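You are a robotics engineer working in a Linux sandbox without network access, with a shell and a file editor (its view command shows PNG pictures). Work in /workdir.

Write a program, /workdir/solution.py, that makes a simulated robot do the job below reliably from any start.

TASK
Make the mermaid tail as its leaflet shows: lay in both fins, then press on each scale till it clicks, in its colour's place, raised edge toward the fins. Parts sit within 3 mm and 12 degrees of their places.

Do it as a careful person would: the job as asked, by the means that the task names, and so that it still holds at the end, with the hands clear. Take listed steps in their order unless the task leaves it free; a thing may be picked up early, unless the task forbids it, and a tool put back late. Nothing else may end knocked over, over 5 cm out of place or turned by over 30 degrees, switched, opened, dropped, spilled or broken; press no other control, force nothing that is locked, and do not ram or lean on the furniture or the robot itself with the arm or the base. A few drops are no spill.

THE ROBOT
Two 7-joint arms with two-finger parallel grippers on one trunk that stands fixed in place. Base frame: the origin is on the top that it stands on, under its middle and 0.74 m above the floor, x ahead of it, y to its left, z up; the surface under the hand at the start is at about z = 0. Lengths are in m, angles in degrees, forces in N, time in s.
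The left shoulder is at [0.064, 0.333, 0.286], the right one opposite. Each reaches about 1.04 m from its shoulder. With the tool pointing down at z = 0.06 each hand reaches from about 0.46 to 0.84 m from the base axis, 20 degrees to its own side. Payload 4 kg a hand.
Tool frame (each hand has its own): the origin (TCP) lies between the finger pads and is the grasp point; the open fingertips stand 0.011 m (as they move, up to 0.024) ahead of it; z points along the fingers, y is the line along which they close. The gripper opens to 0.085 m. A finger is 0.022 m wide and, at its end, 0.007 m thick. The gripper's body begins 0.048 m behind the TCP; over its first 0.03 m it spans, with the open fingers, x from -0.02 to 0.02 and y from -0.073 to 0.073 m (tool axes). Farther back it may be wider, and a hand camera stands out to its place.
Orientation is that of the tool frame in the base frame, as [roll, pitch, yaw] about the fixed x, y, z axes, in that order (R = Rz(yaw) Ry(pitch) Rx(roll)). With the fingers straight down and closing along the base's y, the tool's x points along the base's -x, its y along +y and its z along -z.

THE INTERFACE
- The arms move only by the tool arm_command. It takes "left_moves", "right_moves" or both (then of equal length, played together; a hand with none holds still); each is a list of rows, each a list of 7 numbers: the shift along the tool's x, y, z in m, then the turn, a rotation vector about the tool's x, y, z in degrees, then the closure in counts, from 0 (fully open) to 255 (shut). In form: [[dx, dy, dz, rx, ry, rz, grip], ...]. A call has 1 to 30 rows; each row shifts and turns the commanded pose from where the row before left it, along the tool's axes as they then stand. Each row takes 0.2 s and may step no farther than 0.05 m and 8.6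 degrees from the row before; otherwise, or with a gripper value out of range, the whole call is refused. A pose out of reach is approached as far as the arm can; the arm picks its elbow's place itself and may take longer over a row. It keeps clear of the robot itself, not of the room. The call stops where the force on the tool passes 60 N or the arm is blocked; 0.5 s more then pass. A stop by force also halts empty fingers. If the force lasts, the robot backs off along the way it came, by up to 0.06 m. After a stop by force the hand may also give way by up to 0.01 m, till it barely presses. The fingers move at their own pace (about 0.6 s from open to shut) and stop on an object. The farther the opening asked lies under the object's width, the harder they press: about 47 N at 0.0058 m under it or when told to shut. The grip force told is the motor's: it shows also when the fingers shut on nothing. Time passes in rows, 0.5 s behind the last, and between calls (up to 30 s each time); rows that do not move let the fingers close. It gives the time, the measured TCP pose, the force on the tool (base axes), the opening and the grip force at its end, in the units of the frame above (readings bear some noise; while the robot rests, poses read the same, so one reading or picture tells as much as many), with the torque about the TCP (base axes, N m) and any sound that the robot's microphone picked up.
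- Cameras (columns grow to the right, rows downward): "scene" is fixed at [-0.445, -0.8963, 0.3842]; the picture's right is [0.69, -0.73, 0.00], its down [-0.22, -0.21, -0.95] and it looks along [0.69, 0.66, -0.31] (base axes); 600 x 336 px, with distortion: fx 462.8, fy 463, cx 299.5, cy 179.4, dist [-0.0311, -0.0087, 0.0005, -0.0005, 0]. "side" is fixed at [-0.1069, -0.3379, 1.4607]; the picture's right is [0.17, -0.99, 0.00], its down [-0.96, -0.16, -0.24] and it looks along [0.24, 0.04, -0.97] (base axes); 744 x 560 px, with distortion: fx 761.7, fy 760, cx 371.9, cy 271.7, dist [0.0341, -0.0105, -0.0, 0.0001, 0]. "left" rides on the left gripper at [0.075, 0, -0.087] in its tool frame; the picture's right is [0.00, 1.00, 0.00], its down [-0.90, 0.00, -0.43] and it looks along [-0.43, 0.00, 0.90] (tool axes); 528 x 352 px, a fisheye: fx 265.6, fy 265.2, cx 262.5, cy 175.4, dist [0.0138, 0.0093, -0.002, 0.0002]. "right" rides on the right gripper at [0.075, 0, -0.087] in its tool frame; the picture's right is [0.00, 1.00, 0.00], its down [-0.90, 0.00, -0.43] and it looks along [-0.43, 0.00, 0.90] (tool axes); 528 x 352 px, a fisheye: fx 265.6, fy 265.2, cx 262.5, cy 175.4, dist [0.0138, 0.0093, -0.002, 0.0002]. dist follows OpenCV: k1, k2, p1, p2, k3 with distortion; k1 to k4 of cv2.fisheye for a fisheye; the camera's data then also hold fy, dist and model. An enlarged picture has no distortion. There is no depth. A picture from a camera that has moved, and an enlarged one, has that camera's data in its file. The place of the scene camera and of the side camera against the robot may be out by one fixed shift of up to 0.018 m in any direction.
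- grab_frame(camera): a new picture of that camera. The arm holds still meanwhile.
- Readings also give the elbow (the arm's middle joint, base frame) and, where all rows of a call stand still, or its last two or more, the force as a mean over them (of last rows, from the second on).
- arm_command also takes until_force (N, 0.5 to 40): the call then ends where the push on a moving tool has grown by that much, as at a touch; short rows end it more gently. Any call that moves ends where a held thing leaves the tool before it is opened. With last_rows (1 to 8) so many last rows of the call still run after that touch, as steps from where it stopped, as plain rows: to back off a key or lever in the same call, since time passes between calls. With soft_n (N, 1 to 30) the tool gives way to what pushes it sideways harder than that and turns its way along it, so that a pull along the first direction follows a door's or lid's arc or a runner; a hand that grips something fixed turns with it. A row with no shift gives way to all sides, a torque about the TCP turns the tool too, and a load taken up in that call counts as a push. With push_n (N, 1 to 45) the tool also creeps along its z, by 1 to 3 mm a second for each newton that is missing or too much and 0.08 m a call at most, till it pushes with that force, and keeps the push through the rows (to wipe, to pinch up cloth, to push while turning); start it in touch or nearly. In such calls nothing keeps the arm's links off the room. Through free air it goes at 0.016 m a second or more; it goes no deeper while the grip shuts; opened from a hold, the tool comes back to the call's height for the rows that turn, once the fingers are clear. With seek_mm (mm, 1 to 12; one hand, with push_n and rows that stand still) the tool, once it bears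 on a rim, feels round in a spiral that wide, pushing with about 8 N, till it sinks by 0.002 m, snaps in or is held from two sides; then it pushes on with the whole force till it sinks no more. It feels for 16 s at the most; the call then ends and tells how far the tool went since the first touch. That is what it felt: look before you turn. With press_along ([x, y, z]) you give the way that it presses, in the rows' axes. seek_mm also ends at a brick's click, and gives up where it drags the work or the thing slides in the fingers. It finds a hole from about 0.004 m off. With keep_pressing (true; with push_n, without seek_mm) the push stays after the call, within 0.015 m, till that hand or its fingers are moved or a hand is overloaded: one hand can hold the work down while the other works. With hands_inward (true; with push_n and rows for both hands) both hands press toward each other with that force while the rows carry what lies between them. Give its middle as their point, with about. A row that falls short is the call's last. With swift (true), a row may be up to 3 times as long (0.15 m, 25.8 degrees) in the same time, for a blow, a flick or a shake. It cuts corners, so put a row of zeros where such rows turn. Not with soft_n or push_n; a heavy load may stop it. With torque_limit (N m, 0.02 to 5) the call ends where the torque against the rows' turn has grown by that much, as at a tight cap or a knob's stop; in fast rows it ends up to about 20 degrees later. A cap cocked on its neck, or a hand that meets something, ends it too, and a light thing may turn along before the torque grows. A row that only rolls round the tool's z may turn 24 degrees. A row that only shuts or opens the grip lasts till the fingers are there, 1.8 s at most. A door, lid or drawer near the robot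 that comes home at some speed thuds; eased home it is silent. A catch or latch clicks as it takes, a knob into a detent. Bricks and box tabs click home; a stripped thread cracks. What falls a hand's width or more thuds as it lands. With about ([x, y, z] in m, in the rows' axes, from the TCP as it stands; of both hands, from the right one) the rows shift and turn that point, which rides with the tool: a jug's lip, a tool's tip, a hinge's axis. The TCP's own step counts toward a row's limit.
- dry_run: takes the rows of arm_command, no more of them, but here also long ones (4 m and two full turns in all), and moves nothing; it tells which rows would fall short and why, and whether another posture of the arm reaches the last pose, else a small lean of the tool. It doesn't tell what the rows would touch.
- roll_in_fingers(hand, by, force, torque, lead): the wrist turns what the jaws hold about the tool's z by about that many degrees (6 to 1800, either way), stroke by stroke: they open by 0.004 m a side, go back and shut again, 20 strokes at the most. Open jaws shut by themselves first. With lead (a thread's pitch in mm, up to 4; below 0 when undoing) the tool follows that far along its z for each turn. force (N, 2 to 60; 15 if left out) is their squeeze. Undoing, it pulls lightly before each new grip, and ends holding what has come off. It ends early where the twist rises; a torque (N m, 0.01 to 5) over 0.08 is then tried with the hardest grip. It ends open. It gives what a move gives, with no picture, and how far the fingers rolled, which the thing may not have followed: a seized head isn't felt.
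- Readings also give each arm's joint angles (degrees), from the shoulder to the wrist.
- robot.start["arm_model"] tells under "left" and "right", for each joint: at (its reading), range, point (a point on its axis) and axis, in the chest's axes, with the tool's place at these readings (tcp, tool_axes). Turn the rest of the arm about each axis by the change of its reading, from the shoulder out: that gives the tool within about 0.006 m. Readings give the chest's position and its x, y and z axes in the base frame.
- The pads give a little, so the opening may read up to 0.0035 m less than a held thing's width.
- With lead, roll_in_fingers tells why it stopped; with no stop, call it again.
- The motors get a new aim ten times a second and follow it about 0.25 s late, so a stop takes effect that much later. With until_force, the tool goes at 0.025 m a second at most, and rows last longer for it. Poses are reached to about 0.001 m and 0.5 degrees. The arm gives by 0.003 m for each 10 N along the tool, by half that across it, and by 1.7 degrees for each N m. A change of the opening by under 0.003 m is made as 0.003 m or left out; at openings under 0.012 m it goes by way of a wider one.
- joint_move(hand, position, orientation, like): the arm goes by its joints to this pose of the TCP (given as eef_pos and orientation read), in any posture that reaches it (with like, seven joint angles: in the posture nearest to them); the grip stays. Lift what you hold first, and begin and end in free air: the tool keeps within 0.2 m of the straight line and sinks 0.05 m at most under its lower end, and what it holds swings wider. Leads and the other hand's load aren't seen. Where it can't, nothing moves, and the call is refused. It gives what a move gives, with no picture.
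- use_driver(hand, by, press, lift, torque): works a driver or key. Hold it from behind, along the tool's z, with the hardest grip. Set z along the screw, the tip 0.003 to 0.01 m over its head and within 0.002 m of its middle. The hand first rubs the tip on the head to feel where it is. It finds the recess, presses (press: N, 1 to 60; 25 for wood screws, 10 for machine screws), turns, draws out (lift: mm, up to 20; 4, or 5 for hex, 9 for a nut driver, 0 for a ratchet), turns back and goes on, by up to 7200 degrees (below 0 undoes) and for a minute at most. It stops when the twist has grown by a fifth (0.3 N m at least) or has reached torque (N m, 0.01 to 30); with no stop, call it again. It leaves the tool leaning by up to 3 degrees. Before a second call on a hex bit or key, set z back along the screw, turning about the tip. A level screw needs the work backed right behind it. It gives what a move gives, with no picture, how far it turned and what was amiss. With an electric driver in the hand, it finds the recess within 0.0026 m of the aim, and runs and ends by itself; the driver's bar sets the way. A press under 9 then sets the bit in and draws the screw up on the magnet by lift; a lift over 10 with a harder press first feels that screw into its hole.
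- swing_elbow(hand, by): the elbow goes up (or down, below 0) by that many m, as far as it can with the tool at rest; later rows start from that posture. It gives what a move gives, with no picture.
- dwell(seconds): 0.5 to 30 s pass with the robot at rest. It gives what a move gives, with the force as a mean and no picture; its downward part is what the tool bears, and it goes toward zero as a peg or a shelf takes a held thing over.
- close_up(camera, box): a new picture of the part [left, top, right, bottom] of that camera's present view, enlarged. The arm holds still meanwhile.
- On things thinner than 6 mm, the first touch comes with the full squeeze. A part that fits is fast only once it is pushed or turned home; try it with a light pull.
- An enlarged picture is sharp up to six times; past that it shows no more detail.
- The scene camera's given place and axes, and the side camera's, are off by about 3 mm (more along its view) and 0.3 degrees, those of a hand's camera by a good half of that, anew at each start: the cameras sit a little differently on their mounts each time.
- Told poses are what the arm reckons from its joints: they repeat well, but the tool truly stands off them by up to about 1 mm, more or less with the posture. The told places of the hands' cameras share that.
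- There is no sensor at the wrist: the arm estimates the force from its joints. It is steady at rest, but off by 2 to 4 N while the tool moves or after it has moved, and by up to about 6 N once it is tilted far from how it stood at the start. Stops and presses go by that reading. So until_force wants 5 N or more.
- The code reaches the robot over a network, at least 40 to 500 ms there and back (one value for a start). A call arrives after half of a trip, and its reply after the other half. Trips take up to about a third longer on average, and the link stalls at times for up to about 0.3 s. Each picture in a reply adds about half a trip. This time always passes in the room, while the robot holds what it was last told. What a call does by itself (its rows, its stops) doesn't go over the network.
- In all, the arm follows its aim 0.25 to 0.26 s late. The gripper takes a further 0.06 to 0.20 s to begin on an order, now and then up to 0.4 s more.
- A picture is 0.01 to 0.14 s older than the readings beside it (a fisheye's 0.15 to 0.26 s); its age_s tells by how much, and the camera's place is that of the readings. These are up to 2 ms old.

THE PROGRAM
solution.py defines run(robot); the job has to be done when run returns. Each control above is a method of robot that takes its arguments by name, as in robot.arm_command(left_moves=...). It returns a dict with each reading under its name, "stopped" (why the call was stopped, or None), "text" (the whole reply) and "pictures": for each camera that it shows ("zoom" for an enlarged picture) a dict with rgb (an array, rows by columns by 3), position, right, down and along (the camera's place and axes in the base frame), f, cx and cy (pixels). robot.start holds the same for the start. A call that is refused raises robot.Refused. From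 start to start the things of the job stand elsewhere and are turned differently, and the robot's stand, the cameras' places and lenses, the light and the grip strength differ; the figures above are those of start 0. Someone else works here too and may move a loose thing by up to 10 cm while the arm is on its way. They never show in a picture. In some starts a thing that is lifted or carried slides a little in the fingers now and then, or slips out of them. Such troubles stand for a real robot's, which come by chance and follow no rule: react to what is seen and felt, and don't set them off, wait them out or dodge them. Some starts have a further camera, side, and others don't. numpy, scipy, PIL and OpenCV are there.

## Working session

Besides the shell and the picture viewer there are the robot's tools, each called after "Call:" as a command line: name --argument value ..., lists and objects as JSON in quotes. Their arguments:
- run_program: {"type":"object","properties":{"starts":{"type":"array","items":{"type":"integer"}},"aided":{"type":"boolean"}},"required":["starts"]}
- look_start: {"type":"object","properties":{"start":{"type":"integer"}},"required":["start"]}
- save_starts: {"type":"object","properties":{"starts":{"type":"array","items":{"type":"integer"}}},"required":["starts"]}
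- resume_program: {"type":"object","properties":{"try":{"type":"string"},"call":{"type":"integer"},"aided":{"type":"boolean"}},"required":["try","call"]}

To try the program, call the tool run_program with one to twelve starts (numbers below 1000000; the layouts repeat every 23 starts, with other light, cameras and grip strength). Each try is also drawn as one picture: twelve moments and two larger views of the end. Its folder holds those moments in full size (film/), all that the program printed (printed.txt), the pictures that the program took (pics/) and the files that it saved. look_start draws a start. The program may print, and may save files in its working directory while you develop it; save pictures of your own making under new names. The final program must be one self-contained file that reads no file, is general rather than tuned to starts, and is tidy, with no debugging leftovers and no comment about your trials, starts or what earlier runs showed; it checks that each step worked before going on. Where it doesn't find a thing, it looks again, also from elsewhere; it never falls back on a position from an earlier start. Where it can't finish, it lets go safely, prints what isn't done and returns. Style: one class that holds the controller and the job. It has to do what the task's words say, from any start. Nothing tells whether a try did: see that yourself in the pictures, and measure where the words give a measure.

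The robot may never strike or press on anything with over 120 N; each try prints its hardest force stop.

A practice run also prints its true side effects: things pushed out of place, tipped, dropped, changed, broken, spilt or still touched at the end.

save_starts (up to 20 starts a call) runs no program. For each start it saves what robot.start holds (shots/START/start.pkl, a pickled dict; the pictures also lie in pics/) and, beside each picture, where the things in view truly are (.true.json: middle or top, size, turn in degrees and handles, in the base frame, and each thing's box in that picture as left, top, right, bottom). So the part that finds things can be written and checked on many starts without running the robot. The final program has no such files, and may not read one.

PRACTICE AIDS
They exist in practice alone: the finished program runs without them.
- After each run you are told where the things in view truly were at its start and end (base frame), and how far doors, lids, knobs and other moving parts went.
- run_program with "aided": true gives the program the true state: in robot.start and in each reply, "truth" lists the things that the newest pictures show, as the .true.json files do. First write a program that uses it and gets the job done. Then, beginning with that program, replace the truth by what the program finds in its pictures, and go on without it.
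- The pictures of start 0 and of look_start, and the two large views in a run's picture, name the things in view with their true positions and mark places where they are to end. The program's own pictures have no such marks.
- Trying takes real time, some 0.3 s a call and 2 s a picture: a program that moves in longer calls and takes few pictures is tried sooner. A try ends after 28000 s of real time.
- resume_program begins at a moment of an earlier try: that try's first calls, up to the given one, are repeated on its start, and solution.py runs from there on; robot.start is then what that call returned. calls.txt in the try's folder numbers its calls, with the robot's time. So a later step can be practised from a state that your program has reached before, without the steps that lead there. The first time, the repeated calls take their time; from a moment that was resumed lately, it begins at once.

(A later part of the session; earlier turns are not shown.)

```bash
cd /workdir && head -c 29000 src/5_job.py
```

```text
# -------------------------------------------------------------------------------------- The job

OPEN = 0.085
ROOM = 0.01  # how much wider than a part the fingers open
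LEAST_GAP = 0.0015
RELAY_COST = 400
STRAY = ("pink", "purple", "white", "other")


class MermaidTail:
    """Drives both arms, keeps track of what lies where, and fills the form's places in turn."""

    def __init__(self, robot):
        self.robot, self.state = robot, robot.start
        chest = np.array(self.state["chest position"])
        self.arms = {hand: arm_geometry(self.state["arm_model"][hand], chest) for hand in HANDS}
        self.lens = {hand: self.state["pictures"][hand] for hand in HANDS}
        self.mount = {}
        for hand, lens in self.lens.items():
            axes = Rotation.from_matrix(np.c_[lens["right"], lens["down"], lens["along"]]).as_matrix()
            self.mount[hand] = inv(self.tool(hand)) @ pose(axes, lens["position"])
        self.aim = {hand: self.tool(hand) for hand in HANDS}
        self.opening = dict.fromkeys(HANDS, OPEN)
        self.grey, self.parked, self.clicked = {}, set(), False
        self.form, self.boards, self.leaflet = None, [], shift(0.5)
        self.stray = np.zeros(CELLS.shape[:2], int)  # 1 + index into STRAY where something unexplained shows
        self.loose, self.laid, self.mishaps, self.held = [], [], [], None
        self.table = None  # the outline of the area in which things were found to lie

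    # ------------------------------------------------------------------------------ Moving

    def tool(self, hand):
        axes = Rotation.from_euler("xyz", self.state[hand + "_orientation"], degrees=True).as_matrix()
        return pose(axes, self.state[hand + "_eef_pos"])

    def joints(self, hand):
        return np.array(self.state[hand + "_joint angles"])

    def call(self, control, **arguments):
        """Runs a control and listens for a click. Tells whether it ran to its end."""
        self.state = control(**arguments)
        sounds = [line for line in self.state["text"].splitlines() if line.startswith("heard")]
        self.clicked |= any("snap" in line or "click" in line for line in sounds)
        return not self.state["stopped"]

    def move(self, hand, *legs, **options):
        """Moves straight through the legs, each a pose and a row length. Tells whether it got to the end."""
        closure = round(np.clip((0.0852 - self.opening[hand]) / 0.000334, 0, 255))
        rows = []
        for goal, step in legs:
            change = inv(self.aim[hand]) @ goal
            spin = Rotation.from_matrix(change[:3, :3]).as_rotvec()
            count = int(max(length(origin(change)) / step, np.degrees(length(spin)) / 6)) + 1
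            for axes in Rotation.from_rotvec(np.outer(np.arange(count) / count, spin)).as_matrix():
                rows.append(np.r_[origin(change) @ axes / count, np.degrees(spin / count)].tolist() + [closure])
            self.aim[hand] = goal
        for first in range(0, len(rows), 30):
            if not self.call(self.robot.arm_command, **{hand + "_moves": rows[first:first + 30]}, **options):
                self.aim[hand] = self.tool(hand)
                return False
        return True

    def set_opening(self, hand, width):
        if width != self.opening[hand]:
            self.opening[hand] = width
            self.move(hand, (self.aim[hand], 1))

    def back_off(self, hand, lift=0.0):
        """Lifts the hand straight up by so much, then draws it back along the fingers."""
        start = self.aim[hand]
        return self.move(hand, (shift(z=lift) @ start, 0.005), (backed_off(start), 0.015))

    def landmarks(self, hand):
        """The tall obstacles for a hand."""
        other = HANDS[hand == "left"]
        return np.r_[POLE, placed_balls(self.leaflet, LEAFLET.solid), arm_balls(self.arms[other], self.joints(other)),
                     arm_balls(self.arms[hand], self.joints(hand))[:12]]

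    def route(self, hand, goal):
        """Postures that lead to the goal clear of everything; None if there are none.

        Where the direct way is barred, the arm swings toward the front or draws in, at either end.
        """
        arm, start = self.arms[hand], self.joints(hand)
        drawn_in = postures(arm, shift(arm.shoulder[0] + 0.33, arm.shoulder[1], 0.24) @ DOWN)[0]

        def detours(joints):
            swung = joints[0] - np.clip(joints[0], -25, 25)
            return [[], [np.r_[joints[0], drawn_in[1:6], joints[6]]], [np.r_[swung, joints[1:]]],
                    [np.r_[swung, drawn_in[1:6], joints[6]]]]

        obstacles = self.landmarks(hand)
        for stops in sorted((first + last + [goal] for first in detours(start) for last in detours(goal)), key=len):
            path = [np.linspace(a, b, int(np.abs(b - a).max() / 4) + 2) for a, b in zip([start] + stops, stops)]
            tools = forward(arm, np.concatenate(path))[2]
            gaps, heights = clearance(tools, self.opening[hand], obstacles), tools[:, 2, 3]
            if (gaps.min() > min(0.03 if self.held else 0.02, *(0.8 * gaps[[0, -1]]))
                    and heights.min() > min(TRAVEL_HEIGHT, heights[0]) - 0.012):
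                return stops
        return None

    def travel(self, hand, goal):
        """Goes by the joints to a posture. Tells whether it got there."""
        self.parked.discard(hand)
        for joints in self.route(hand, goal) or ():
            T = forward(self.arms[hand], joints)[2]
            orientation = Rotation.from_matrix(T[:3, :3]).as_euler("xyz", degrees=True)
            try:
                arrived = self.call(self.robot.joint_move, hand=hand, position=origin(T).tolist(),
                                    orientation=orientation.tolist(), like=joints.tolist())
            except self.robot.Refused:
                return False
            self.aim[hand] = T if arrived else self.tool(hand)
            if not arrived or joints is goal:
                return arrived
        return False

    def park(self, hand):
        """Takes a hand out of the way, high up and to its own side."""
        arm = self.arms[hand]
        for bearing in (65, 50, 80):
            T = shift(*arm.shoulder[:2]) @ turn("z", bearing * np.sign(arm.shoulder[1])) @ shift(0.38, 0, 0.33) @ DOWN
            if hand in self.parked or self.travel(hand, np.r_[postures(arm, T)[0, :6], self.joints(hand)[6]]):
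                self.parked.add(hand)
                return

    def make_way_for(self, hand):
        self.park(HANDS[hand == "left"])

    # ----------------------------------------------------------------------------- Looking

    def snap(self, hand, point, radius):
        """An enlarged picture of what lies within the radius of a point, with the robot masked out."""
        self.call(self.robot.dwell, seconds=0.5)
        lens, tool = self.lens[hand], self.tool(hand)
        camera = tool @ self.mount[hand]
        ahead = place(inv(camera), point)[0]
        size, half = np.array(lens["rgb"].shape[1::-1]), lens["f"] * min(np.arctan(radius / length(ahead)), 0.62)
        middle = [lens["cx"], lens["cy"]] + unit(ahead[:2]) * lens["f"] * np.radians(angle_between(ahead, UP))
        middle = np.clip(middle, half, size - half)
        picture = self.robot.close_up(camera=hand, box=np.r_[middle - half, middle + half].tolist())["pictures"]["zoom"]
        view = Record(rgb=picture["rgb"], f=picture["f"], centre=np.array([picture["cx"], picture["cy"]]), hand=hand,
                      tool=tool, camera=camera, distance=length(ahead), hidden=np.zeros(picture["rgb"].shape[:2], np.uint8))
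        for corners in box_corners(hand_boxes(self.state[hand + "_width"])[:4]):
            for side in (1, -1):
                hide(view, place(tool, corners * [1, side, 1]), 3)
        ring = place(turn("z", np.arange(0, 360, 30)), np.array([[1.0, 0, 0]]))[:, 0] @ camera[:3, :3].T
        for *centre, reach in np.r_[POLE, *(arm_balls(self.arms[h], self.joints(h))[:30 if h == hand else 48] for h in HANDS)]:
            hide(view, centre + ring * reach * 1.1)
        if hand in self.grey:
            classify(view, self.grey[hand])
        return view

    def look(self, hand, point, distance, radius, slant=25, away_from=(), across=()):
        """Takes the camera to a clear view of a point, and the picture; None if there is no such view.

        It is best `slant` off the vertical, from another side than the places in `away_from`, with the
        picture's rows square to the directions in `across`.
        """
        self.make_way_for(hand)
        arm, obstacles = self.arms[hand], self.landmarks(hand)
        around, off = every(np.arange(0, 360, 30), [0, 12, 25, 38])
        eyes = shift(*point) @ turn("z", around) @ turn("y", off) @ shift(z=distance)
        sight = place(eyes, np.outer(np.linspace(-0.9, 0, 10), distance * UP))
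        free = (length(sight[:, :, None] - obstacles[:, :3]) - obstacles[:, 3]).min((1, 2))
        cost = 3 * np.abs(off - slant) + 4000 * np.maximum(0.035 - free, 0)
        for other in away_from:
            cost += 4 * np.maximum(48 - angle_between(origin(eyes) - point, other - point), 0)
        cameras = eyes[:, None] @ turn("z", np.arange(0, 360, 30)) @ DOWN @ turn("x", -12 if radius < 0.15 else -5)
        cost = cost[:, None] + sum(70 * np.abs(cameras[..., :3, 0] @ direction) for direction in across)
        tools = cameras @ inv(self.mount[hand])
        joints = postures(arm, tools)
        cost = cost[..., None] + strain(arm, joints) + 0.15 * np.nan_to_num(np.abs(joints - self.joints(hand)).max(-1))
        refusals = 0
        for i in zip(*np.unravel_index(np.argsort(cost, None)[:min(np.isfinite(cost).sum(), 600)], cost.shape)):
            if tools[i[:2]][2, 3] > TRAVEL_HEIGHT and clearance(tools[i[:2]], OPEN, obstacles) > 0.03:
                if self.travel(hand, joints[i]):
                    return self.snap(hand, point, radius)
                refusals += 1
                if refusals > 5:
                    break
        return None

    @staticmethod
    def hand_near(point):
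        return HANDS[int(point[1] < 0)]

    def survey(self, x):
        """Pictures of the whole table from above, taken along a line this far ahead."""
        views = []
        for hand in sorted(HANDS, key=lambda name: name in self.parked):
            self.set_opening(hand, OPEN)
            spots = [np.array([x, y * np.sign(self.arms[hand].shoulder[1]), 0]) for y in (0.1, 0.32, 0.54, 0.74)]
            taken = [(self.look(hand, spot, 0.43, 1, slant=0, across=[np.array([0, 1, 0])]), spot) for spot in spots]
            taken = [(view, spot) for view, spot in taken if view]
            if not taken:
                raise RuntimeError(f"the {hand} hand cannot get above the table")
            if hand not in self.grey:
                seen = np.concatenate([read(tones(view.rgb), project(view, CELLS))[apart(CELLS, spot) < 0.25]
                                       for view, spot in taken[:2]])
                self.grey[hand] = np.median(seen[(length(seen[:, :2]) < 0.13) & (seen[:, 2] > 4.3)], 0)
                for view, _ in taken:
                    classify(view, self.grey[hand])
            views += [view for view, _ in taken]
        return views

    def find_fixtures(self, views):
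        """Finds the leaflet, the boards and the form. Tells whether the form was there."""
        leaflet = locate_leaflet(views)
        if leaflet is not None:
            self.leaflet = leaflet
            for view in views:
                hide(view, place(leaflet, LEAFLET.hull), 5)
        wood, self.boards = from_above(views, "wood"), []
        while (board := locate(BOARD, "wood", views, wood, range(0, 90, 4))) is not None:
            self.boards.append(board)
            wood[apart(CELLS, origin(board)) < 0.12] = 0
        return self.find_form(views)

    def find_form(self, views):
        teal = from_above(views, "teal")
        if self.laid:
            teal += sum(from_above(views, colour) for colour in STRAY[:3])
        form = locate(FORM, "teal", views, teal, range(0, 360, 4))
        if form is not None:
            self.form = form
        return form is not None

    def calibrate_cameras(self):
        """Finds each hand camera's true mount from four views of the form."""
        for hand in sorted(HANDS, key=lambda name: name in self.parked):
            for _ in range(3):
                views = []
                for distance in (0.33, 0.26, 0.33, 0.26):
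                    view = self.look(hand, origin(self.form), distance, 0.2, away_from=[origin(v.camera) for v in views],
                                     across=[v.camera[:3, 0] for v in views[-1:]])
                    views += [view] if view else []
                if len(views) > 1 and (result := calibrate(views, self.form, self.mount[hand])):
                    self.form, self.mount[hand] = result
                    break
                self.find_form(views[-2:] or self.survey(0.33))

    def goal(self, spot):
        """The pose of a part that is in its place."""
        return self.form @ spot.foot @ SHAPES[spot.kind].rest

    def laid_parts(self):
        return [Record(kind=spot.kind, pose=self.goal(spot)) for spot in self.laid]

    def chart(self, views, centre, radius):
        """Notes the coloured patches within the radius that no known part explains."""
        for view in views:
            hide(view, place(self.leaflet, LEAFLET.hull), 5)
            for part in self.loose + self.laid_parts():
                for colour in {COLOURS[part.kind], "white"}:
                    paint(view, view.likely[colour], hull_points(SHAPES[part.kind], part.pose), 0, int(0.004 * view.f / view.distance))
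        likely = np.array([np.full(self.stray.shape, 0.45)] + [from_above(views, colour) for colour in STRAY])
        cells = np.isfinite(shows(views, "table", CELLS)).any(0) & (apart(CELLS, centre) < radius)
        self.stray[cells] = (likely.argmax(0) * (CELLS[..., 0] < self.leaflet[0, 3] + 0.13))[cells]

    def take_stock(self, views, centre, radius):
        """Brings the list of loose parts up to date within the radius."""
        for view in views:
            hide(view, place(self.leaflet, LEAFLET.hull), 3)
        near = [part for part in self.loose if apart(origin(part.pose), centre) < radius + 0.02]
        found = find_parts(views, centre, radius, near, self.laid_parts())
        for part in near:
            colour = shows(views, COLOURS[part.kind], place(part.pose, inner_points(SHAPES[part.kind]))[None])
            in_sight = np.isfinite(colour).mean()
            if (in_sight > (0.4 if mean_seen(colour, None) < 0.3 else 0.9) or apart(origin(part.pose), centre) < 0.03
                    or any(apart(origin(part.pose), origin(new.pose)) < 0.018 and new.kind == part.kind for new in found)):
                self.forget(part)
        for part in found:
            self.loose.append(self.settled(part))
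            for point in solid_of(part)[::8]:
                self.stray[apart(CELLS, point) < 0.012] = 0
        self.chart(views, centre, radius + 0.03)

    def forget(self, part):
        self.loose = [other for other in self.loose if other is not part]

    def on_form(self, point):
        return apart(placed_balls(self.form, FORM.solid), point).min() < 0.004

    def settled(self, part):
        """The part, set exactly level and down if it is seen to stand on the table, a board or the form."""
        foot, rest = foot_of(part), SHAPES[part.kind].rest
        on_board = any(apart(placed_balls(board, BOARD.solid), origin(foot)).min() < 0.004 for board in self.boards)
        height = FORM.top if self.on_form(origin(foot)) else BOARD.top if on_board else 0
        if abs(foot[2, 3] - height) < 0.003 and angle_between(foot[:3, 2], UP) < 4.5:
            part.pose = shift(*origin(part.pose)[:2], height) @ turn("z", heading(foot)) @ rest
        return part

    def inspect(self, hand, point, radius=0.07, first=None):
        """Takes stock around a point from two sides."""
        first = first or self.look(hand, point, 0.25, radius + 0.035)
        second = first and self.look(hand, point, 0.25, radius + 0.035, away_from=[origin(first.camera)])
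        if second:
            self.take_stock([first, second], point, radius)

    def missing(self):
        """How many parts are not accounted for."""
        kinds = [spot.kind for spot in FORM.places[len(self.laid):]]
        return sum(max(kinds.count(kind) - sum(part.kind == kind for part in self.loose), 0) for kind in SHAPES)

    def explore(self):
        """Inspects the unexplained patches: all plain ones, and faint ones while parts are missing."""
        visited = np.zeros(self.stray.shape, bool)
        for least in (0.75, 0.35):
            for hand in sorted(HANDS, key=lambda name: name in self.parked):
                side = CELLS[..., 1] * self.arms[hand].shoulder[1] >= 0
                while least > 0.5 or self.missing():
                    cover = cv2.GaussianBlur(np.isin(self.stray, (1, 2, 3)).astype(np.float32), (0, 0), 2) * (side & ~visited)
                    peaks = (cover > least) & (cover == ndimage.maximum_filter(cover, 9))
                    if not peaks.any():
                        break
                    point = CELLS[peaks][apart(CELLS[peaks], origin(self.tool(hand))).argmin()] + 0.003 * UP
                    self.set_opening(hand, OPEN)
                    self.inspect(hand, point)
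                    visited |= apart(CELLS, point) < 0.03

    def search_near(self, hand, point):
        """Looks for a part that is no longer where it was."""
        self.set_opening(hand, OPEN)
        point = point * [1, 1, 0]
        view = self.look(hand, point, 0.38, 1, slant=0)
        other = view and self.look(hand, point, 0.38, 1, slant=12, across=[view.camera[:3, 0]])
        if other:
            self.chart([view, other], point, 0.25)
            self.explore()

    def search_everywhere(self, x):
        views = self.survey(x)
        if not self.find_fixtures(views):
            return False
        self.loose = []
        self.chart(views, np.zeros(3), 2)
        return True

    # ---------------------------------------------------------------------------- Planning

    def clutter(self, without=None):
        """Everything low on the table, as balls."""
        parts = [solid_of(part) for part in self.loose + self.laid_parts() if part is not without]
        patches = ndimage.binary_opening(self.stray > 0, np.ones((3, 3)))
        heights = np.where(self.stray[patches] == len(STRAY), 0.035, 0.02)
        return np.concatenate([placed_balls(self.form, FORM.solid), balls(np.c_[CELLS[patches][:, :2], heights], CELL),
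                               *(placed_balls(board, BOARD.solid) for board in self.boards), *parts])

    def obstacles(self, hand, point, without=None):
        """What a hand that comes down at a point may meet; the other arm will have left its foot only."""
        low = self.clutter(without)
        feet = [arm_balls(self.arms[name], self.joints(name))[:12] for name in HANDS]
        tall = np.concatenate([POLE, placed_balls(self.leaflet, LEAFLET.solid), *feet]) + [0, 0, 0, 0.003]
        return np.r_[low[apart(low, point) < 0.06], low[apart(low, point) < 0.15][::7], tall[apart(tall, point) < 0.35]]

    @staticmethod
    def gap(tool, width, obstacles):
        """The least gap to the obstacles while the hand comes down, grips a part of this width and leaves."""
        gap = clearance(tool, width + ROOM, obstacles)
        if gap > 0:
            way = np.array([shift(z=0.015) @ tool, tool @ shift(z=-0.03), backed_off(tool)])
            gap = min(gap, clearance(tool, width, obstacles), *clearance(way, width + ROOM, obstacles))
        return gap

    def tightness(self, tool, width, obstacles):
        gap = self.gap(tool, width, obstacles)
        return 25000 * max(0.005 - gap, 0) if gap > LEAST_GAP else np.inf

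    def placing_costs(self, spot, without=None):
        """For each hand, the cost of putting a part into its place with each grasp."""
        grasps, goal = SHAPES[spot.kind].grasps, self.goal(spot)
        tools, costs = goal @ grasps.tools, {}
        for hand in HANDS:
            obstacles = self.obstacles(hand, origin(goal), without)
            costs[hand] = np.where(grasps.direct, approaches(self.arms[hand], tools)[0], np.inf)
            for i in np.flatnonzero(np.isfinite(costs[hand])):
                costs[hand][i] += self.tightness(tools[i], grasps.width[i], obstacles)
        return costs

    def resting_places(self, shape, onward):
        """Free level poses on the table for a part, and the cost of taking it on from each with the `onward` costs."""
        clutter = np.r_[self.clutter()[::3], self.landmarks("left"), self.landmarks("right")]
        clutter = clutter[clutter[:, 2] < 0.12].astype(np.float32)
        points = np.array([point for point in CELLS[::5, ::5].reshape(-1, 3)
                           if cv2.pointPolygonTest(self.table, tuple(point[:2]), True) > -0.01])
        free = np.array([(apart(clutter, point) - clutter[:, 3]).min() for point in points]) - length(shape.outline).max()
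        chosen = []
        for i in np.argsort(-free):
            if free[i] > 0.006 and len(chosen) < 50 and (apart(points[chosen], points[i]) > 0.045).all():
                chosen.append(i)
        i, yaw = every(np.array(chosen, int), np.arange(0, 360, 30))
        poses = shift(points[i, 0], points[i, 1]) @ turn("z", yaw) @ shape.rest
        cost = np.full(len(poses), np.inf)
        for hand in HANDS:
            total = onward[hand] + shape.grasps.cost
            for k in np.argsort(total)[:min(np.isfinite(total).sum(), 6)]:
                cost = np.minimum(cost, total[k] + approaches(self.arms[hand], poses @ shape.grasps.tools[k])[0])
        posts = np.array([POLE[0, :3], *(arm.shoulder for arm in self.arms.values())])
        cramped = np.maximum(0.2 - apart(points[i, None], posts).min(1), 0)
        return Record(poses=poses, cost=cost + 5000 * np.maximum(0.035 - free[i], 0) + 2000 * cramped)

    def choose_rest(self, hand, grasp, width, rests, part):
        """The best of the resting places to which a hand can take a part, held by this grasp; None if none."""
        tools = rests.poses @ grasp
        cost = rests.cost + approaches(self.arms[hand], tools)[0] + 100 * apart(origin(tools), origin(part.pose))
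        for i in np.argsort(cost)[:min(np.isfinite(cost).sum(), 12)]:
            if self.gap(tools[i], width, self.obstacles(hand, origin(tools[i]), part)) > LEAST_GAP:
                return rests.poses[i]
        return None

    def plan(self, parts, placing, direct):
        """The easiest way to take one of the parts, to its place if `direct` allows, else to a resting place."""
        options, obstacles, rests, best = [], {}, None, None
        for n, part in enumerate(parts):
            grasps = SHAPES[part.kind].grasps
            tools = part.pose @ grasps.tools
            bother = 150 * (1 - part.score) + sum(40 + 80 * np.abs(tools[:, :3, 1] @ tool[:3, 1]) ** 4
                                                  for tool in self.mishaps if apart(origin(tool), origin(part.pose)) < 0.04)
            for hand in HANDS:
                cost, joints = approaches(self.arms[hand], tools)
                onward = np.minimum(placing[hand], RELAY_COST) if direct else RELAY_COST
                cost = cost + grasps.cost + bother + onward + 25 * (hand in self.parked)
                options += [(cost[i], n, hand, i, joints[i]) for i in np.flatnonzero(np.isfinite(cost))]
        for cost, n, hand, i, joints in sorted(options, key=lambda option: option[0]):
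            if best and cost >= best.cost:
                break
            part, shape = parts[n], SHAPES[parts[n].kind]
            grasp, width = shape.grasps.tools[i], shape.grasps.width[i]
            if (n, hand) not in obstacles:
                obstacles[n, hand] = self.obstacles(hand, origin(part.pose), part)
            cost += self.tightness(part.pose @ grasp, width, obstacles[n, hand])
            if cost < (best.cost if best else np.inf):
                straight = direct and placing[hand][i] < RELAY_COST
                if not straight:
                    rests = rests or self.resting_places(shape, placing)
                if straight or self.choose_rest(hand, grasp, width, rests, part) is not None:
                    best = Record(cost=cost, part=part, hand=hand, grasp=grasp, width=width, joints=joints,
                                  direct=straight, placing=placing)
        return best

    def uncovered(self, parts):
        return [part for part in parts if not any(covers(other, part) for other in self.loose)]

    def around(self, point):
        """The loose parts near enough to a point to hinder the fingers there, nearest first."""
        gaps = [apart(solid_of(part), point).min() for part in self.loose]
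        return [self.loose[i] for i in np.argsort(gaps) if gaps[i] < 0.05]

    def next_move(self, spot):
        """What to take next for a place: a part for it, or else one that is in the way."""
        goal = self.goal(spot)
        wanted = [part for part in self.loose if part.kind == spot.kind]
        hindering = [part for part in self.loose if covers(Record(kind=spot.kind, pose=shift(z=0.05) @ goal), part)]
        if len(hindering) == 1 and hindering[0].kind == spot.kind:
            if plan := self.plan(hindering, self.placing_costs(spot, hindering[0]), True):
                return plan
        if not hindering:
            placing = self.placing_costs(spot)
            if plan := self.plan(self.uncovered(wanted), placing, True):
                return plan
            if not np.isfinite(list(placing.values())).any():
                hindering = self.around(origin(goal))
        covering = [other for other in self.loose if any(covers(other, part) for part in hindering or wanted)]
        nearby = [other for part in hindering or wanted for other in self.around(origin(part.pose)) if other is not part]
        for other in self.uncovered(hindering + covering + nearby) + hindering + covering:
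            any_grasp = np.where(SHAPES[other.kind].grasps.direct, 0, np.inf)
            if plan := self.plan([other], dict.fromkeys(HANDS, any_grasp), False):
                return plan
        return None

    # ---------------------------------------------------------------------------- Handling

    def holding(self):
        """Whether the fingers still hold the part."""
        if self.held and self.state[self.held.hand + "_width"] < self.held.width - 0.007:
            self.held = None
        return self.held is not None

    def pick(self, plan):
        """Looks at the part once more from above and takes it. Tells whether it is in the fingers."""
        hand, part = plan.hand, plan.part
        centre = origin(part.pose)
        self.make_way_for(hand)
        self.set_opening(hand, plan.width + ROOM)
        above = backed_off(part.pose @ plan.grasp)
        first = self.look(hand, centre, 0.25, 0.1, away_from=[origin(above @ self.mount[hand])])
        if not first or not self.travel(hand, plan.joints):
            self.mishaps.append(above)
            return False
        self.take_stock([self.snap(hand, centre, 0.085), first], centre, 0.06)
        part = next((other for other in self.loose if same_place(other, part)), None)
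        if part is None:
            self.mishaps.append(plan.part.pose @ plan.grasp)
            if self.missing():
                self.search_near(hand, centre)
            return False
        tool = part.pose @ plan.grasp
        if (angle_between(tool[:3, 0], above[:3, 0]) > 10 or angle_between(tool[:3, 2], above[:3, 2]) > 10
                or self.gap(tool, plan.width, self.obstacles(hand, centre, part)) < LEAST_GAP - 0.001):
            return False
        self.move(hand, (tool @ shift(z=-0.025), 0.02))
        self.move(hand, (tool, 0.002), until_force=8)
        if length(origin(self.tool(hand)) - origin(tool)) < 0.003:
            self.set_opening(hand, plan.width - 0.012)
            if abs(self.state[hand + "_width"] - plan.width) < 0.003:
                plan.grasp = plan.grasp @ shift(z=(inv(tool) @ self.tool(hand))[2, 3])
                self.held, plan.part = plan, part
                self.forget(part)
                self.back_off(hand, 0.012)
                return True
            self.set_opening(hand, plan.width + ROOM)
        self.mishaps.append(tool)
        self.back_off(hand)
        self.inspect(hand, centre)
        return False

    def measure_hold(self):
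        """Finds how the part really sits in the fingers. Tells whether it could be made out."""
        held, kind = self.held, self.held.part.kind
        view = self.snap(held.hand, origin(self.tool(held.hand) @ inv(held.grasp)), length(SHAPES[kind].outline).max() + 0.012)
        expected = view.tool @ inv(held.grasp)
        give = 1e-6 if a
```

```bash
cd /workdir && tail -c +29001 src/5_job.py; cat make.sh dev/debug.py dev/lib.py dev/ed.py dev/sm.py
```

```text
bs(held.grasp[0, 1]) > 0.99 else 0.05  # the pads square up a scale that is held by its straight end
        reaches, spread = [0.004, 0.003, 0.002, 0.001, 0.001], [0.003] * 3 + [0.1, give, give]
        poses, scores = judge(kind, expected[None], [view], reaches, spread)
        if scores[0] < 0.7:
            x, z, lean = every([-0.006, 0, 0.006], [0, 0.004], [-40, -20, 0, 20, 40])
            slid = shift(x, 0, z + fingertip(held.width)) @ turn("y", lean) @ shift(z=-fingertip(held.width))
            poses, scores = judge(kind, view.tool @ slid @ inv(held.grasp), [view], [0.006] + reaches, spread)
        if scores[0] < 0.6:
            return False
        # One picture tells the distance poorly, so only a clear change of it is believed.
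        rise, ray = (inv(expected) @ poses[0])[2, 3], origin(view.camera) - origin(poses[0])
        doubt = rise if abs(rise + 0.001) < 0.003 else -0.001
        held.grasp = inv(shift(*(-ray * doubt / (ray @ expected[:3, 2]))) @ poses[0]) @ view.tool
        return True

    def follow_form(self, view):
        """Refits the form in a view; where it has been moved far, looks for it. Tells whether the view showed it."""
        view = Record(**{**vars(view), "hidden": view.hidden.copy()})
        held = [Record(kind=self.held.part.kind, pose=view.tool @ inv(self.held.grasp))] if self.held else []
        for part in self.laid_parts() + self.loose + held:
            hide(view, hull_points(SHAPES[part.kind], part.pose), 3)
        result = fit(FORM, self.form[None], [view], "teal", [0.008, 0.004, 0.002, 0.0015], [0.005, 0.005, 1e-5, 1e-5, 1e-5, 0.03])
        if result.support[0] > 0.6:
            self.form = result.poses[0]
            return True
        if overview := self.look(view.hand, origin(self.form), 0.42, 1, slant=0):
            self.find_form([overview])
        return False

    def hover(self, goal):
        """Carries the part above a pose. Tells whether it is there and still held."""
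        held = self.held
        cost, joints = approaches(self.arms[held.hand], (goal @ held.grasp)[None])
        arrived = np.isfinite(cost[0]) and self.travel(held.hand, joints[0])
        self.call(self.robot.dwell, seconds=0.5)
        return self.holding() and arrived

    def lower(self, goal):
        """Brings the part straight down to a pose. Gives how far above it the part stopped."""
        hand = self.held.hand
        tool = goal @ self.held.grasp
        if self.aim[hand][2, 3] > tool[2, 3] + 0.02:
            self.move(hand, (shift(z=0.018) @ tool, 0.015), (shift(z=0.009) @ tool, 0.004), until_force=8)
        else:
            self.move(hand, (shift(z=0.004) @ self.aim[hand], 0.004), (shift(z=0.009) @ tool, 0.004))
        if self.holding():
            self.move(hand, (shift(z=-0.001) @ tool, 0.001), until_force=7)
        return self.tool(hand)[2, 3] - tool[2, 3]

    def seat(self, goal):
        """Lowers the part at the goal, then at spots around it, until it sinks in. Tells whether it did."""
        held, shape = self.held, SHAPES[self.held.part.kind]
        around = place(turn("z", [90, 270, 0, 180, 45, 225, 135, 315]), np.array([[0.0017, 0, 0]]))[:, 0]
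        for offset in [np.zeros(3), *(around @ self.form[:3, :3].T)]:
            for _ in range(2):
                height = self.lower(shift(*offset[:2]) @ goal)
                if not self.holding() or height > shape.perched + 0.003:
                    return False
                if height < shape.seated + 0.0012:
                    return True
                if height > shape.perched - 0.0008:
                    break
                offset = origin(self.tool(held.hand)) - origin(goal @ held.grasp)  # the way in has guided it there
        return False

    def let_go(self, goal):
        """Opens the fingers, draws back and looks how the part lies."""
        held, self.held = self.held, None
        self.set_opening(held.hand, held.width + ROOM)
        self.back_off(held.hand)
        self.loose.append(Record(kind=held.part.kind, pose=goal, score=0))
        on_form = self.on_form(origin(goal))
        view = self.snap(held.hand, origin(goal), 1 if on_form else 0.07)
        if on_form:
            self.follow_form(view)
        self.inspect(held.hand, origin(goal), 0.04, view)

    def put_in(self, spot):
        """Sets the held part into its place. Tells whether it was left there."""
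        held = self.held
        self.clicked = False
        for _ in range(3):
            if not self.hover(self.goal(spot)):
                return False
            if not self.follow_form(self.snap(held.hand, origin(self.goal(spot)), 1)):
                continue
            if not self.measure_hold():
                return False
            goal = self.goal(spot)
            tool = goal @ held.grasp
            if (angle_between(tool[:3, 2], self.tool(held.hand)[:3, 2]) > 15
                    or self.gap(tool, held.width, self.obstacles(held.hand, origin(goal))) < 0):
                return False
            if self.seat(goal):
                self.let_go(goal)
                return True
            self.back_off(held.hand, 0.01)
            if not self.holding():
                break
        return False

    def set_aside(self):
        """Stands the held part on a free spot of the table. Tells whether it was left there."""
        held = self.held
        for _ in range(4):
            rests = self.resting_places(SHAPES[held.part.kind], held.placing)
            goal = self.choose_rest(held.hand, held.grasp, held.width, rests, held.part)
            if goal is None:
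                goal = held.part.pose
            if self.hover(goal):
                self.measure_hold()
                self.lower(goal)
                if self.holding():
                    self.let_go(goal)
                    return True
                self.back_off(held.hand)
            if not self.holding():
                return False
        raise RuntimeError("there is no place to put a part down")

    def press(self, spot):
        """Presses a scale that sits on its peg with the shut fingertips. Tells whether it clicked."""
        closing, lean = every([0, 90, 180, 270], [0, -12, 12, -25, 25])
        top = self.form @ spot.foot @ pose(SCALE.rest[:3, :3], 0.017 * UP)
        tools = top @ turn("z", closing - 90) @ DOWN @ turn("y", lean) @ shift(0.011 * np.sign(lean), 0, -fingertip(0))
        options = []
        for hand in HANDS:
            cost, joints = approaches(self.arms[hand], tools)
            cost = cost + 8 * np.abs(lean) + 10 * (closing % 180 > 0) + 25 * (hand in self.parked)
            obstacles = self.obstacles(hand, origin(top), self.part_in(spot))
            options += [(cost[i] + 0.05 * np.abs(joints[i] - self.joints(hand)).max(), hand, tools[i], joints[i])
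                        for i in np.flatnonzero(np.isfinite(cost)) if clearance(tools[i], 0, obstacles) > 0.001]
        for _, hand, tool, joints in sorted(options, key=lambda option: option[0])[:4]:
            self.make_way_for(hand)
            if self.travel(hand, joints):
                self.set_opening(hand, 0)
                self.move(hand, (shift(z=0.008) @ tool, 0.02))
                idle = self.state[hand + "_ft_force"][2]
                for _ in range(12):
                    force = self.state[hand + "_ft_force"][2] - idle
                    if self.clicked or force > 51 or not self.move(hand, (shift(z=-np.clip((53 - force) / 4000, 0.001, 0.006)) @ self.aim[hand], 0.002)):
                        break
                self.move(hand, (shift(z=0.012) @ tool, 0.006), (backed_off(tool), 0.02))
                return self.clicked
        return False

    # ---------------------------------------------------------------------------- The work

    def part_in(self, spot):
        """The loose part that lies properly in a place, if any."""
        for part in self.loose:
            off = inv(self.form @ spot.foot) @ foot_of(part)
            if (part.kind == spot.kind and length(off[:2, 3]) < 0.0025 and abs(heading(off)) < 8
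                    and off[2, 3] < (0.003 if spot.kind == "fin" else 0.0045)
                    and angle_between(off[:3, 2], UP) < (4 if spot.kind == "fin" else 9)):
                return part
        return None

    def fill(self, spot):
        """Works on one place until its part is in."""
        searches = iter((0.28, 0.4, 0.33))
        for _ in range(25):
            if part := self.part_in(spot):
                if spot.kind == "fin" or self.clicked or self.press(spot):
                    self.forget(part)
                    self.laid.append(spot)
                    self.clicked = False
                    return
                self.inspect(self.hand_near(origin(part.pose)), origin(part.pose))
            elif plan := self.next_move(spot):
                if self.pick(plan) and not (plan.direct and self.holding() and self.put_in(spot)):
                    if not (self.holding() and self.set_aside()):
                        self.search_near(plan.hand, origin(self.tool(plan.hand)))
            elif x := next(searches, None):
                self.search_everywhere(x)
                self.explore()
            else:
                break
        raise RuntimeError(f"the {spot.name} could not be put in")

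    def work(self):
        if not any(self.search_everywhere(x) for x in (0.33, 0.27, 0.4)):
            raise RuntimeError("the form is not in sight")
        self.calibrate_cameras()
        self.explore()
        things = [placed_balls(self.form, FORM.solid), *(placed_balls(board, BOARD.solid) for board in self.boards), *map(solid_of, self.loose)]
        self.table = cv2.convexHull(np.concatenate(things)[:, :2].astype(np.float32))
        for spot in FORM.places:
            self.fill(spot)

    def run(self):
        try:
            self.work()
        except (RuntimeError, self.robot.Refused) as reason:
            print(f"Stopped: {reason}. Not done:", ", ".join(spot.name for spot in FORM.places[len(self.laid):]))
        if self.holding():
            hand = self.held.hand
            self.move(hand, (shift(z=-self.aim[hand][2, 3]) @ self.aim[hand], 0.005), until_force=7)
            self.set_opening(hand, self.held.width + ROOM)
            self.back_off(hand)
        for hand in HANDS:
            self.park(hand)


def run(robot):
    MermaidTail(robot).run()
#!/bin/bash
cd /workdir
for f in src/[1-5]*.py; do cat $f; case $f in *5_*) ;; *) echo;; esac; done > solution.py
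if [ "$1" != final ]; then cat dev/debug.py >> solution.py; [ -n "$1" ] && echo "LIMIT = $1" >> solution.py; fi
python3 -m py_compile solution.py && wc -l solution.py


# ---- debugging wrapper (development only)
import pickle, functools, traceback, os
np.set_printoptions(precision=1, suppress=True, linewidth=200)
LOG = open('log.txt', 'w'); REC = []; T0 = time.time(); DEPTH = [0]
def log(*a): print(f'{time.time()-T0:5.0f}', ' ' * DEPTH[0], *a, file=LOG, flush=True)
def fp(T): return f"[{T[0,3]*1e3:.1f} {T[1,3]*1e3:.1f} {T[2,3]*1e3:.1f} y{heading(T):.1f} t{angle_between(T[:3,2],UP):.1f}]"
def fpart(p): return f"{p.kind}{fp(foot_of(p))}{p.score:.2f}"
def fd(T): return f"{origin(T)*1e3} {Rotation.from_matrix(T[:3,:3]).as_rotvec(degrees=True)}"
def world(j): return {k: pickle.loads(pickle.dumps(v)) for k, v in vars(j).items() if k not in ('robot', 'lens', 'state', 'ncall') and not callable(v)} | {'state': {k: v for k, v in j.state.items() if k not in ('pictures', 'text')}}
class Debug(MermaidTail):
    ncall = 0
    def call(self, control, **k):
        try: ok = super().call(control, **k)
        except self.robot.Refused as e:
            log('REFUSED', e, k); raise
        self.ncall += 1
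        extra = [l for l in self.state['text'].split('\n') if l and not l.startswith(('t:', 'left_', 'right_', 'chest', 'left joints', 'right joints'))]
        extra = [l.split('; the comm')[0] for l in extra if 'as much as was asked' not in l]
        if extra: log('#', self.ncall, self.state['t'], str(extra)[:200])
        return ok
    def snap(self, hand, point, radius):
        v = super().snap(hand, point, radius); self.ncall += 1
        v.id = len(REC); REC.append(dict(call=self.ncall, rgb=cv2.imencode('.png', v.rgb)[1], hidden=cv2.imencode('.png', v.hidden)[1], point=point, radius=radius, held=self.held and pickle.loads(pickle.dumps(self.held)), **{k: getattr(v, k) for k in ('f', 'centre', 'hand', 'tool', 'camera', 'distance')}))
        return v
    def travel(self, hand, goal):
        ok = super().travel(hand, goal)
        if not ok: log('TRAVEL FAILED', hand, self.joints(hand), goal)
        elif np.abs(self.joints(hand) - goal).max() > 15: log('odd posture', self.joints(hand), goal)
        return ok
    def find_fixtures(self, views):
        ok = super().find_fixtures(views); log('fixtures', [v.id for v in views], ok and fp(self.form), 'leaflet', fp(self.leaflet), [fp(b) for b in self.boards]); return ok
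    def calibrate_cameras(self):
        m = dict(self.mount); super().calibrate_cameras(); log('calibrated', fp(self.form), [fd(inv(m[h]) @ self.mount[h]) for h in HANDS], 'views to', len(REC))
    def take_stock(self, views, centre, radius):
        old = list(self.loose); t = time.time(); STOCK.append(dict(ids=[v.id for v in views], centre=centre, radius=radius, world=world(self)))
        super().take_stock(views, centre, radius)
        log('stock', len(STOCK) - 1, [v.id for v in views], centre * 1e3, f'{time.time()-t:.1f}s', *[fpart(p) for p in self.loose if not any(p is o for o in old)], 'missing', self.missing())
    def next_move(self, spot):
        t = time.time(); WORLDS.append((self.ncall, spot.name, world(self))); p = super().next_move(spot)
        log('== plan', len(WORLDS) - 1, 'call', self.ncall, spot.name, p and f"{p.hand} {fpart(p.part)} cost {p.cost:.0f} direct {p.direct} closing {heading(p.grasp @ turn('z', 90)):.0f} lean {angle_between(p.grasp[:3,2], -UP):.0f} slant {angle_between((p.part.pose@p.grasp)[:3,2], -UP):.0f}", f'{time.time()-t:.1f}s'); return p
    def pick(self, plan):
        ok = super().pick(plan); log('pick', ok or 'FAILED', self.state[plan.hand + '_width']); return ok
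    def measure_hold(self):
        g = self.held.grasp; ok = super().measure_hold(); log('hold', len(REC) - 1, ok or 'FAILED', fd(g @ inv(self.held.grasp))); return ok
    def follow_form(self, view):
        ok = super().follow_form(view); log('form', view.id, ok or 'FAILED', fp(self.form)); return ok
    def lower(self, goal):
        h = self.held; d = super().lower(goal); log('lower', f'{d*1e3:.1f}', 'err', (origin(self.tool(h.hand)) - origin(goal @ h.grasp))[:2] * 1e3, 'F', np.array(self.state[h.hand + '_ft_force'])); return d
    def let_go(self, goal):
        kind = self.held.part.kind; super().let_go(goal)
        for p in self.loose:
            if apart(origin(p.pose), origin(goal)) < 0.02 and p.kind == kind: log('lies', fd(SHAPES[p.kind].rest @ inv(goal) @ foot_of(p)))
    def press(self, spot):
        self.peak = 0; ok = super().press(spot); log('press', ok or 'FAILED', f'{self.peak:.0f} N'); return ok
    def move(self, hand, *legs, **k):
        ok = super().move(hand, *legs, **k); self.peak = max(getattr(self, 'peak', 0), self.state[hand + '_ft_force'][2]); return ok
    def search_near(self, hand, point):
        log('SEARCH NEAR', point * 1e3); super().search_near(hand, point)
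    def fill(self, spot):
        if len(self.laid) >= LIMIT: raise RuntimeError('limit')
        super().fill(spot)
STOCK = []; WORLDS = []; LIMIT = 99
def run(robot):
    j = Debug(robot)
    try: j.run()
    except Exception: log(traceback.format_exc()); print('CRASH', traceback.format_exc()[-600:])
    pickle.dump(dict(views=REC, stock=STOCK, worlds=WORLDS, end=world(j)), open('rec.pkl', 'wb'))
    print('laid', len(j.laid), f'{time.time()-T0:.0f}s real')
import sys,pickle,glob,warnings
sys.path.insert(0,'/workdir/dev')
exec(''.join(open(f).read() for f in sorted(glob.glob('/workdir/src/[1-5]*.py'))))
from mont import mont
np.set_printoptions(precision=2,suppress=True,linewidth=190)
def fp(T): return f"[{T[0,3]*1e3:.1f} {T[1,3]*1e3:.1f} {T[2,3]*1e3:.1f} y{heading(T):.1f} t{angle_between(T[:3,2],UP):.1f}]"
def fpart(p): return f"{p.kind}{fp(foot_of(p))}{p.score:.2f}"
def fd(T): return f"{origin(T)*1e3} {Rotation.from_matrix(T[:3,:3]).as_rotvec(degrees=True)}"
def load(run): return pickle.load(open(glob.glob(f'/workdir/runs/{run}')[0]+'/rec.pkl','rb'))
def view(d,i,cls=True):
    v=Record(**d['views'][i]); v.rgb=cv2.imdecode(v.rgb,-1); v.hidden=cv2.imdecode(v.hidden,-1); v.id=i
    if cls: classify(v,d['end']['grey'][v.hand])
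    return v
def job(w):
    j=MermaidTail.__new__(MermaidTail); vars(j).update(pickle.loads(pickle.dumps(w))); return j
COL=dict(table=(90,90,90),white=(255,255,255),pink=(150,120,255),purple=(200,0,150),teal=(200,220,100),wood=(60,160,220),other=(0,0,255))
def labels(view):
    im=sum(view.likely[m][...,None]*np.array(COL[m]) for m in MATERIALS); im[view.hidden>0]*=0.3
    return im.astype(np.uint8)
def draw(view,items=(),im=None):
    im=view.rgb[:,:,::-1].copy() if im is None else im
    for it in items:
        shape,T,txt=it if isinstance(it,tuple) else (SHAPES[it.kind],it.pose,f"{getattr(it,'score',0):.2f}")
        if (place(inv(view.camera),origin(T))[0,2])<0.02: continue
        uv=project(view,place(T,level(shape.outline,shape.top)))
        cv2.polylines(im,[(np.clip(uv,-3e3,3e3)*16).astype(np.int32)],True,(0,255,0),1,cv2.LINE_AA,4)
        if txt: cv2.putText(im,txt,tuple(int(x) for x in np.clip(project(view,origin(T)[None])[0],-999,999)-[25,0]),0,0.6,(0,0,0),2)
    cv2.putText(im,str(view.id),(5,25),0,0.8,(0,255,255),2)
    return im
def show(ims,cols=4,w=400): mont(ims,cols,'/workdir/dev/m.png',w)
def sub(f,a,b):
    f='/workdir/src/'+{1:'1_poses',2:'2_robot',3:'3_parts',4:'4_vision',5:'5_job'}[f]+'.py' if isinstance(f,int) else f
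    s=open(f).read(); assert s.count(a)==1,(f,s.count(a),a); open(f,'w').write(s.replace(a,b))
def between(f,a,b,new):
    f='/workdir/src/'+{1:'1_poses',2:'2_robot',3:'3_parts',4:'4_vision',5:'5_job'}[f]+'.py' if isinstance(f,int) else f
    s=open(f).read(); assert s.count(a)==1,(f,s.count(a),a); i=s.index(a); j=s.index(b,i+1); open(f,'w').write(s[:i]+new+s[j:])
import sys,glob,re
for r in sorted(glob.glob(f'/workdir/runs/{sys.argv[1]}_start*')):
    L=open(r+'/log.txt').read().split('\n')
    c=lambda p:sum(bool(re.search(p,l)) for l in L)
    F=[int(x) for l in L for x in re.findall(r'press True (\d+)',l)]
    print(r.split('/')[-1],'t',L[-2][:5].strip(),'plans',c('== plan'),'relay',c('direct False'),'lowers',c(' lower '),'pressed',len(F),max(F,default=0),'|',*[f'{k}:{c(p)}' for k,p in dict(noplan=r'== plan .* None',pickF='pick FAILED',holdF='hold .* FAILED',formF='form .* FAILED',pressF='press FAILED',travF='TRAVEL F',refused='REFUSED',left='left the tool',search='SEARCH',heard='heard: (?!snap)',stop=r'stopped(?!.*left the tool)',odd='odd posture',crash='Traceback').items() if c(p)])
```

```bash
cd /workdir && python3 dev/sm.py 018; for s in 0 6; do echo == $s; grep -n -B6 -A2 REFUSED runs/018_start$s/log.txt | cut -c1-330 | tail -32; done
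```

```text
018_start0 t 345 plans 4 relay 1 lowers 3 pressed 0 0 | travF:5 refused:5 odd:1
018_start1 t 2110 plans 32 relay 6 lowers 28 pressed 17 42 | noplan:1 pickF:2 holdF:5 travF:1 left:1 search:2 odd:1
018_start18 t 208 plans 1 relay 0 lowers 0 pressed 0 0 | odd:1
018_start20 t 1618 plans 29 relay 1 lowers 29 pressed 1 18 | holdF:39 odd:1
018_start4 t 2039 plans 27 relay 6 lowers 41 pressed 17 39 | pickF:1 holdF:2 travF:8 refused:8 odd:1
018_start6 t 805 plans 12 relay 2 lowers 10 pressed 5 35 | pickF:1 holdF:3 travF:5 refused:5 odd:1
== 0
41-  308  form 61 True [304.9 -206.0 -0.0 y-89.9 t0.0]
42-  315  stock 20 [61, 62] [ 255.2 -311.3   14. ] 0.5s fin[255.6 -311.4 14.0 y-132.3 t0.0]0.93 missing 0
43-  315  lies [-0.2  0.4  0. ] [ 0.  -0.  -0.4]
44-  316  == plan 3 call 222 purple scale 1 of row 1 left purple[479.9 -140.5 0.0 y90.2 t0.0]0.99 cost 123 direct True closing 0 lean 0 slant 14 0.3s
45-  330  stock 21 [64, 63] [ 479.9 -140.5   11.1] 0.3s purple[480.5 -141.2 0.0 y90.2 t0.0]0.98 missing 0
46-  337  pick True 0.05
47:  337  REFUSED it found no way there; nothing moved {'hand': 'left', 'position': [0.30492161448659894, -0.22482929918708883, 0.1100000000000001], 'orientation': [166.00001432834003, 2.9874772775257773e-06, 0.07994172209430946], 'like': [62.839226853354575, 42.59373845290895, 0.0, 83.47396265067209, -9.509056015443406, 41.8096
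48-  337  TRAVEL FAILED left [ 53.3  70.3  -1.3  22.8   9.5  98.4 126.3] [ 62.8  42.6   0.   83.5  -9.5  41.8 -56.5]
49:  339  REFUSED it found no way there; nothing moved {'hand': 'left', 'position': [0.47999999999999965, -0.1353414605188087, 0.10999999999999993], 'orientation': [166.0, 1.2722218725854067e-14, -3.81666561775622e-14], 'like': [42.79075388976429, 46.58920120862285, 0.0, 74.9594195656141, -13.475046711314036, 49.62913400671647, 
50-  339  TRAVEL FAILED left [ 53.2  70.3  -1.3  22.8   9.5  98.4 126.3] [ 42.8  46.6   0.   75.  -13.5  49.6 -34.8]
51:  341  REFUSED it found no way there; nothing moved {'hand': 'left', 'position': [0.47999999999999965, -0.1353414605188087, 0.10999999999999993], 'orientation': [166.0, 1.2722218725854067e-14, -3.81666561775622e-14], 'like': [42.79075388976429, 46.58920120862285, 0.0, 74.9594195656141, -13.475046711314036, 49.62913400671647, 
52-  341  TRAVEL FAILED left [ 53.2  70.3  -1.3  22.8   9.5  98.4 126.3] [ 42.8  46.6   0.   75.  -13.5  49.6 -34.8]
53:  343  REFUSED it found no way there; nothing moved {'hand': 'left', 'position': [0.47999999999999965, -0.1353414605188087, 0.10999999999999993], 'orientation': [166.0, 1.2722218725854067e-14, -3.81666561775622e-14], 'like': [42.79075388976429, 46.58920120862285, 0.0, 74.9594195656141, -13.475046711314036, 49.62913400671647, 
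54-  343  TRAVEL FAILED left [ 53.2  70.3  -1.3  22.8   9.5  98.4 126.3] [ 42.8  46.6   0.   75.  -13.5  49.6 -34.8]
55:  345  REFUSED it found no way there; nothing moved {'hand': 'left', 'position': [0.47999999999999965, -0.1353414605188087, 0.10999999999999993], 'orientation': [166.0, 1.2722218725854067e-14, -3.81666561775622e-14], 'like': [42.79075388976429, 46.58920120862285, 0.0, 74.9594195656141, -13.475046711314036, 49.62913400671647, 
56-  345  TRAVEL FAILED left [ 53.2  70.3  -1.3  22.8   9.4  98.4 126.3] [ 42.8  46.6   0.   75.  -13.5  49.6 -34.8]
== 6
117-  745  lies [-0.3 -0.5  0. ] [-0.  -0.   2.3]
118-  760  # 481 921.0 ['heard: snap']
119-  763  press True 32 N
120-  763  == plan 11 call 482 white scale 3 of row 3 right white[161.4 384.1 0.0 y128.1 t0.0]0.90 cost 205 direct True closing 180 lean 8 slant 16 0.2s
121-  788  stock 38 [112, 111] [161.4 384.1  11.1] 0.3s white[161.3 384.4 0.0 y128.2 t0.0]0.92 missing 0
122-  797  pick True 0.0496
123:  797  REFUSED it found no way there; nothing moved {'hand': 'right', 'position': [0.32132322718566614, 0.21789804098918447, 0.11000000000000015], 'orientation': [-165.86796826556676, 7.76089625459215, -175.72822443077627], 'like': [70.75439909311629, 58.35731155592495, 0.0, 50.051180365848126, 12.690390894283752, 81.9182469
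124-  797  TRAVEL FAILED right [ 72.3  67.8  -2.3  29.  -14.1  82.1 -32.2] [ 70.8  58.4   0.   50.1  12.7  81.9 109.6]
125:  800  REFUSED it found no way there; nothing moved {'hand': 'right', 'position': [0.4373638015162926, 0.07540421352657962, 0.10999999999999988], 'orientation': [-165.86790155849943, 7.7608788378011795, -148.05269905622038], 'like': [55.80724599438753, 43.073616325782325, 0.0, 83.17813402414367, 19.917450764250106, 54.188632
126-  800  TRAVEL FAILED right [ 72.3  67.9  -2.3  29.  -14.1  82.  -32.2] [ 55.8  43.1   0.   83.2  19.9  54.2 143.4]
127:  801  REFUSED it found no way there; nothing moved {'hand': 'right', 'position': [0.4373638015162926, 0.07540421352657962, 0.10999999999999988], 'orientation': [-165.86790155849943, 7.7608788378011795, -148.05269905622038], 'like': [55.80724599438753, 43.073616325782325, 0.0, 83.17813402414367, 19.917450764250106, 54.188632
128-  801  TRAVEL FAILED right [ 72.3  67.9  -2.3  29.  -14.1  82.  -32.2] [ 55.8  43.1   0.   83.2  19.9  54.2 143.4]
129:  803  REFUSED it found no way there; nothing moved {'hand': 'right', 'position': [0.4373638015162926, 0.07540421352657962, 0.10999999999999988], 'orientation': [-165.86790155849943, 7.7608788378011795, -148.05269905622038], 'like': [55.80724599438753, 43.073616325782325, 0.0, 83.17813402414367, 19.917450764250106, 54.188632
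130-  803  TRAVEL FAILED right [ 72.3  67.9  -2.3  29.  -14.1  82.  -32.2] [ 55.8  43.1   0.   83.2  19.9  54.2 143.4]
131:  805  REFUSED it found no way there; nothing moved {'hand': 'right', 'position': [0.4373638015162926, 0.07540421352657962, 0.10999999999999988], 'orientation': [-165.86790155849943, 7.7608788378011795, -148.05269905622038], 'like': [55.80724599438753, 43.073616325782325, 0.0, 83.17813402414367, 19.917450764250106, 54.188632
132-  805  TRAVEL FAILED right [ 72.3  67.9  -2.3  29.  -14.1  82.  -32.2] [ 55.8  43.1   0.   83.2  19.9  54.2 143.4]
```

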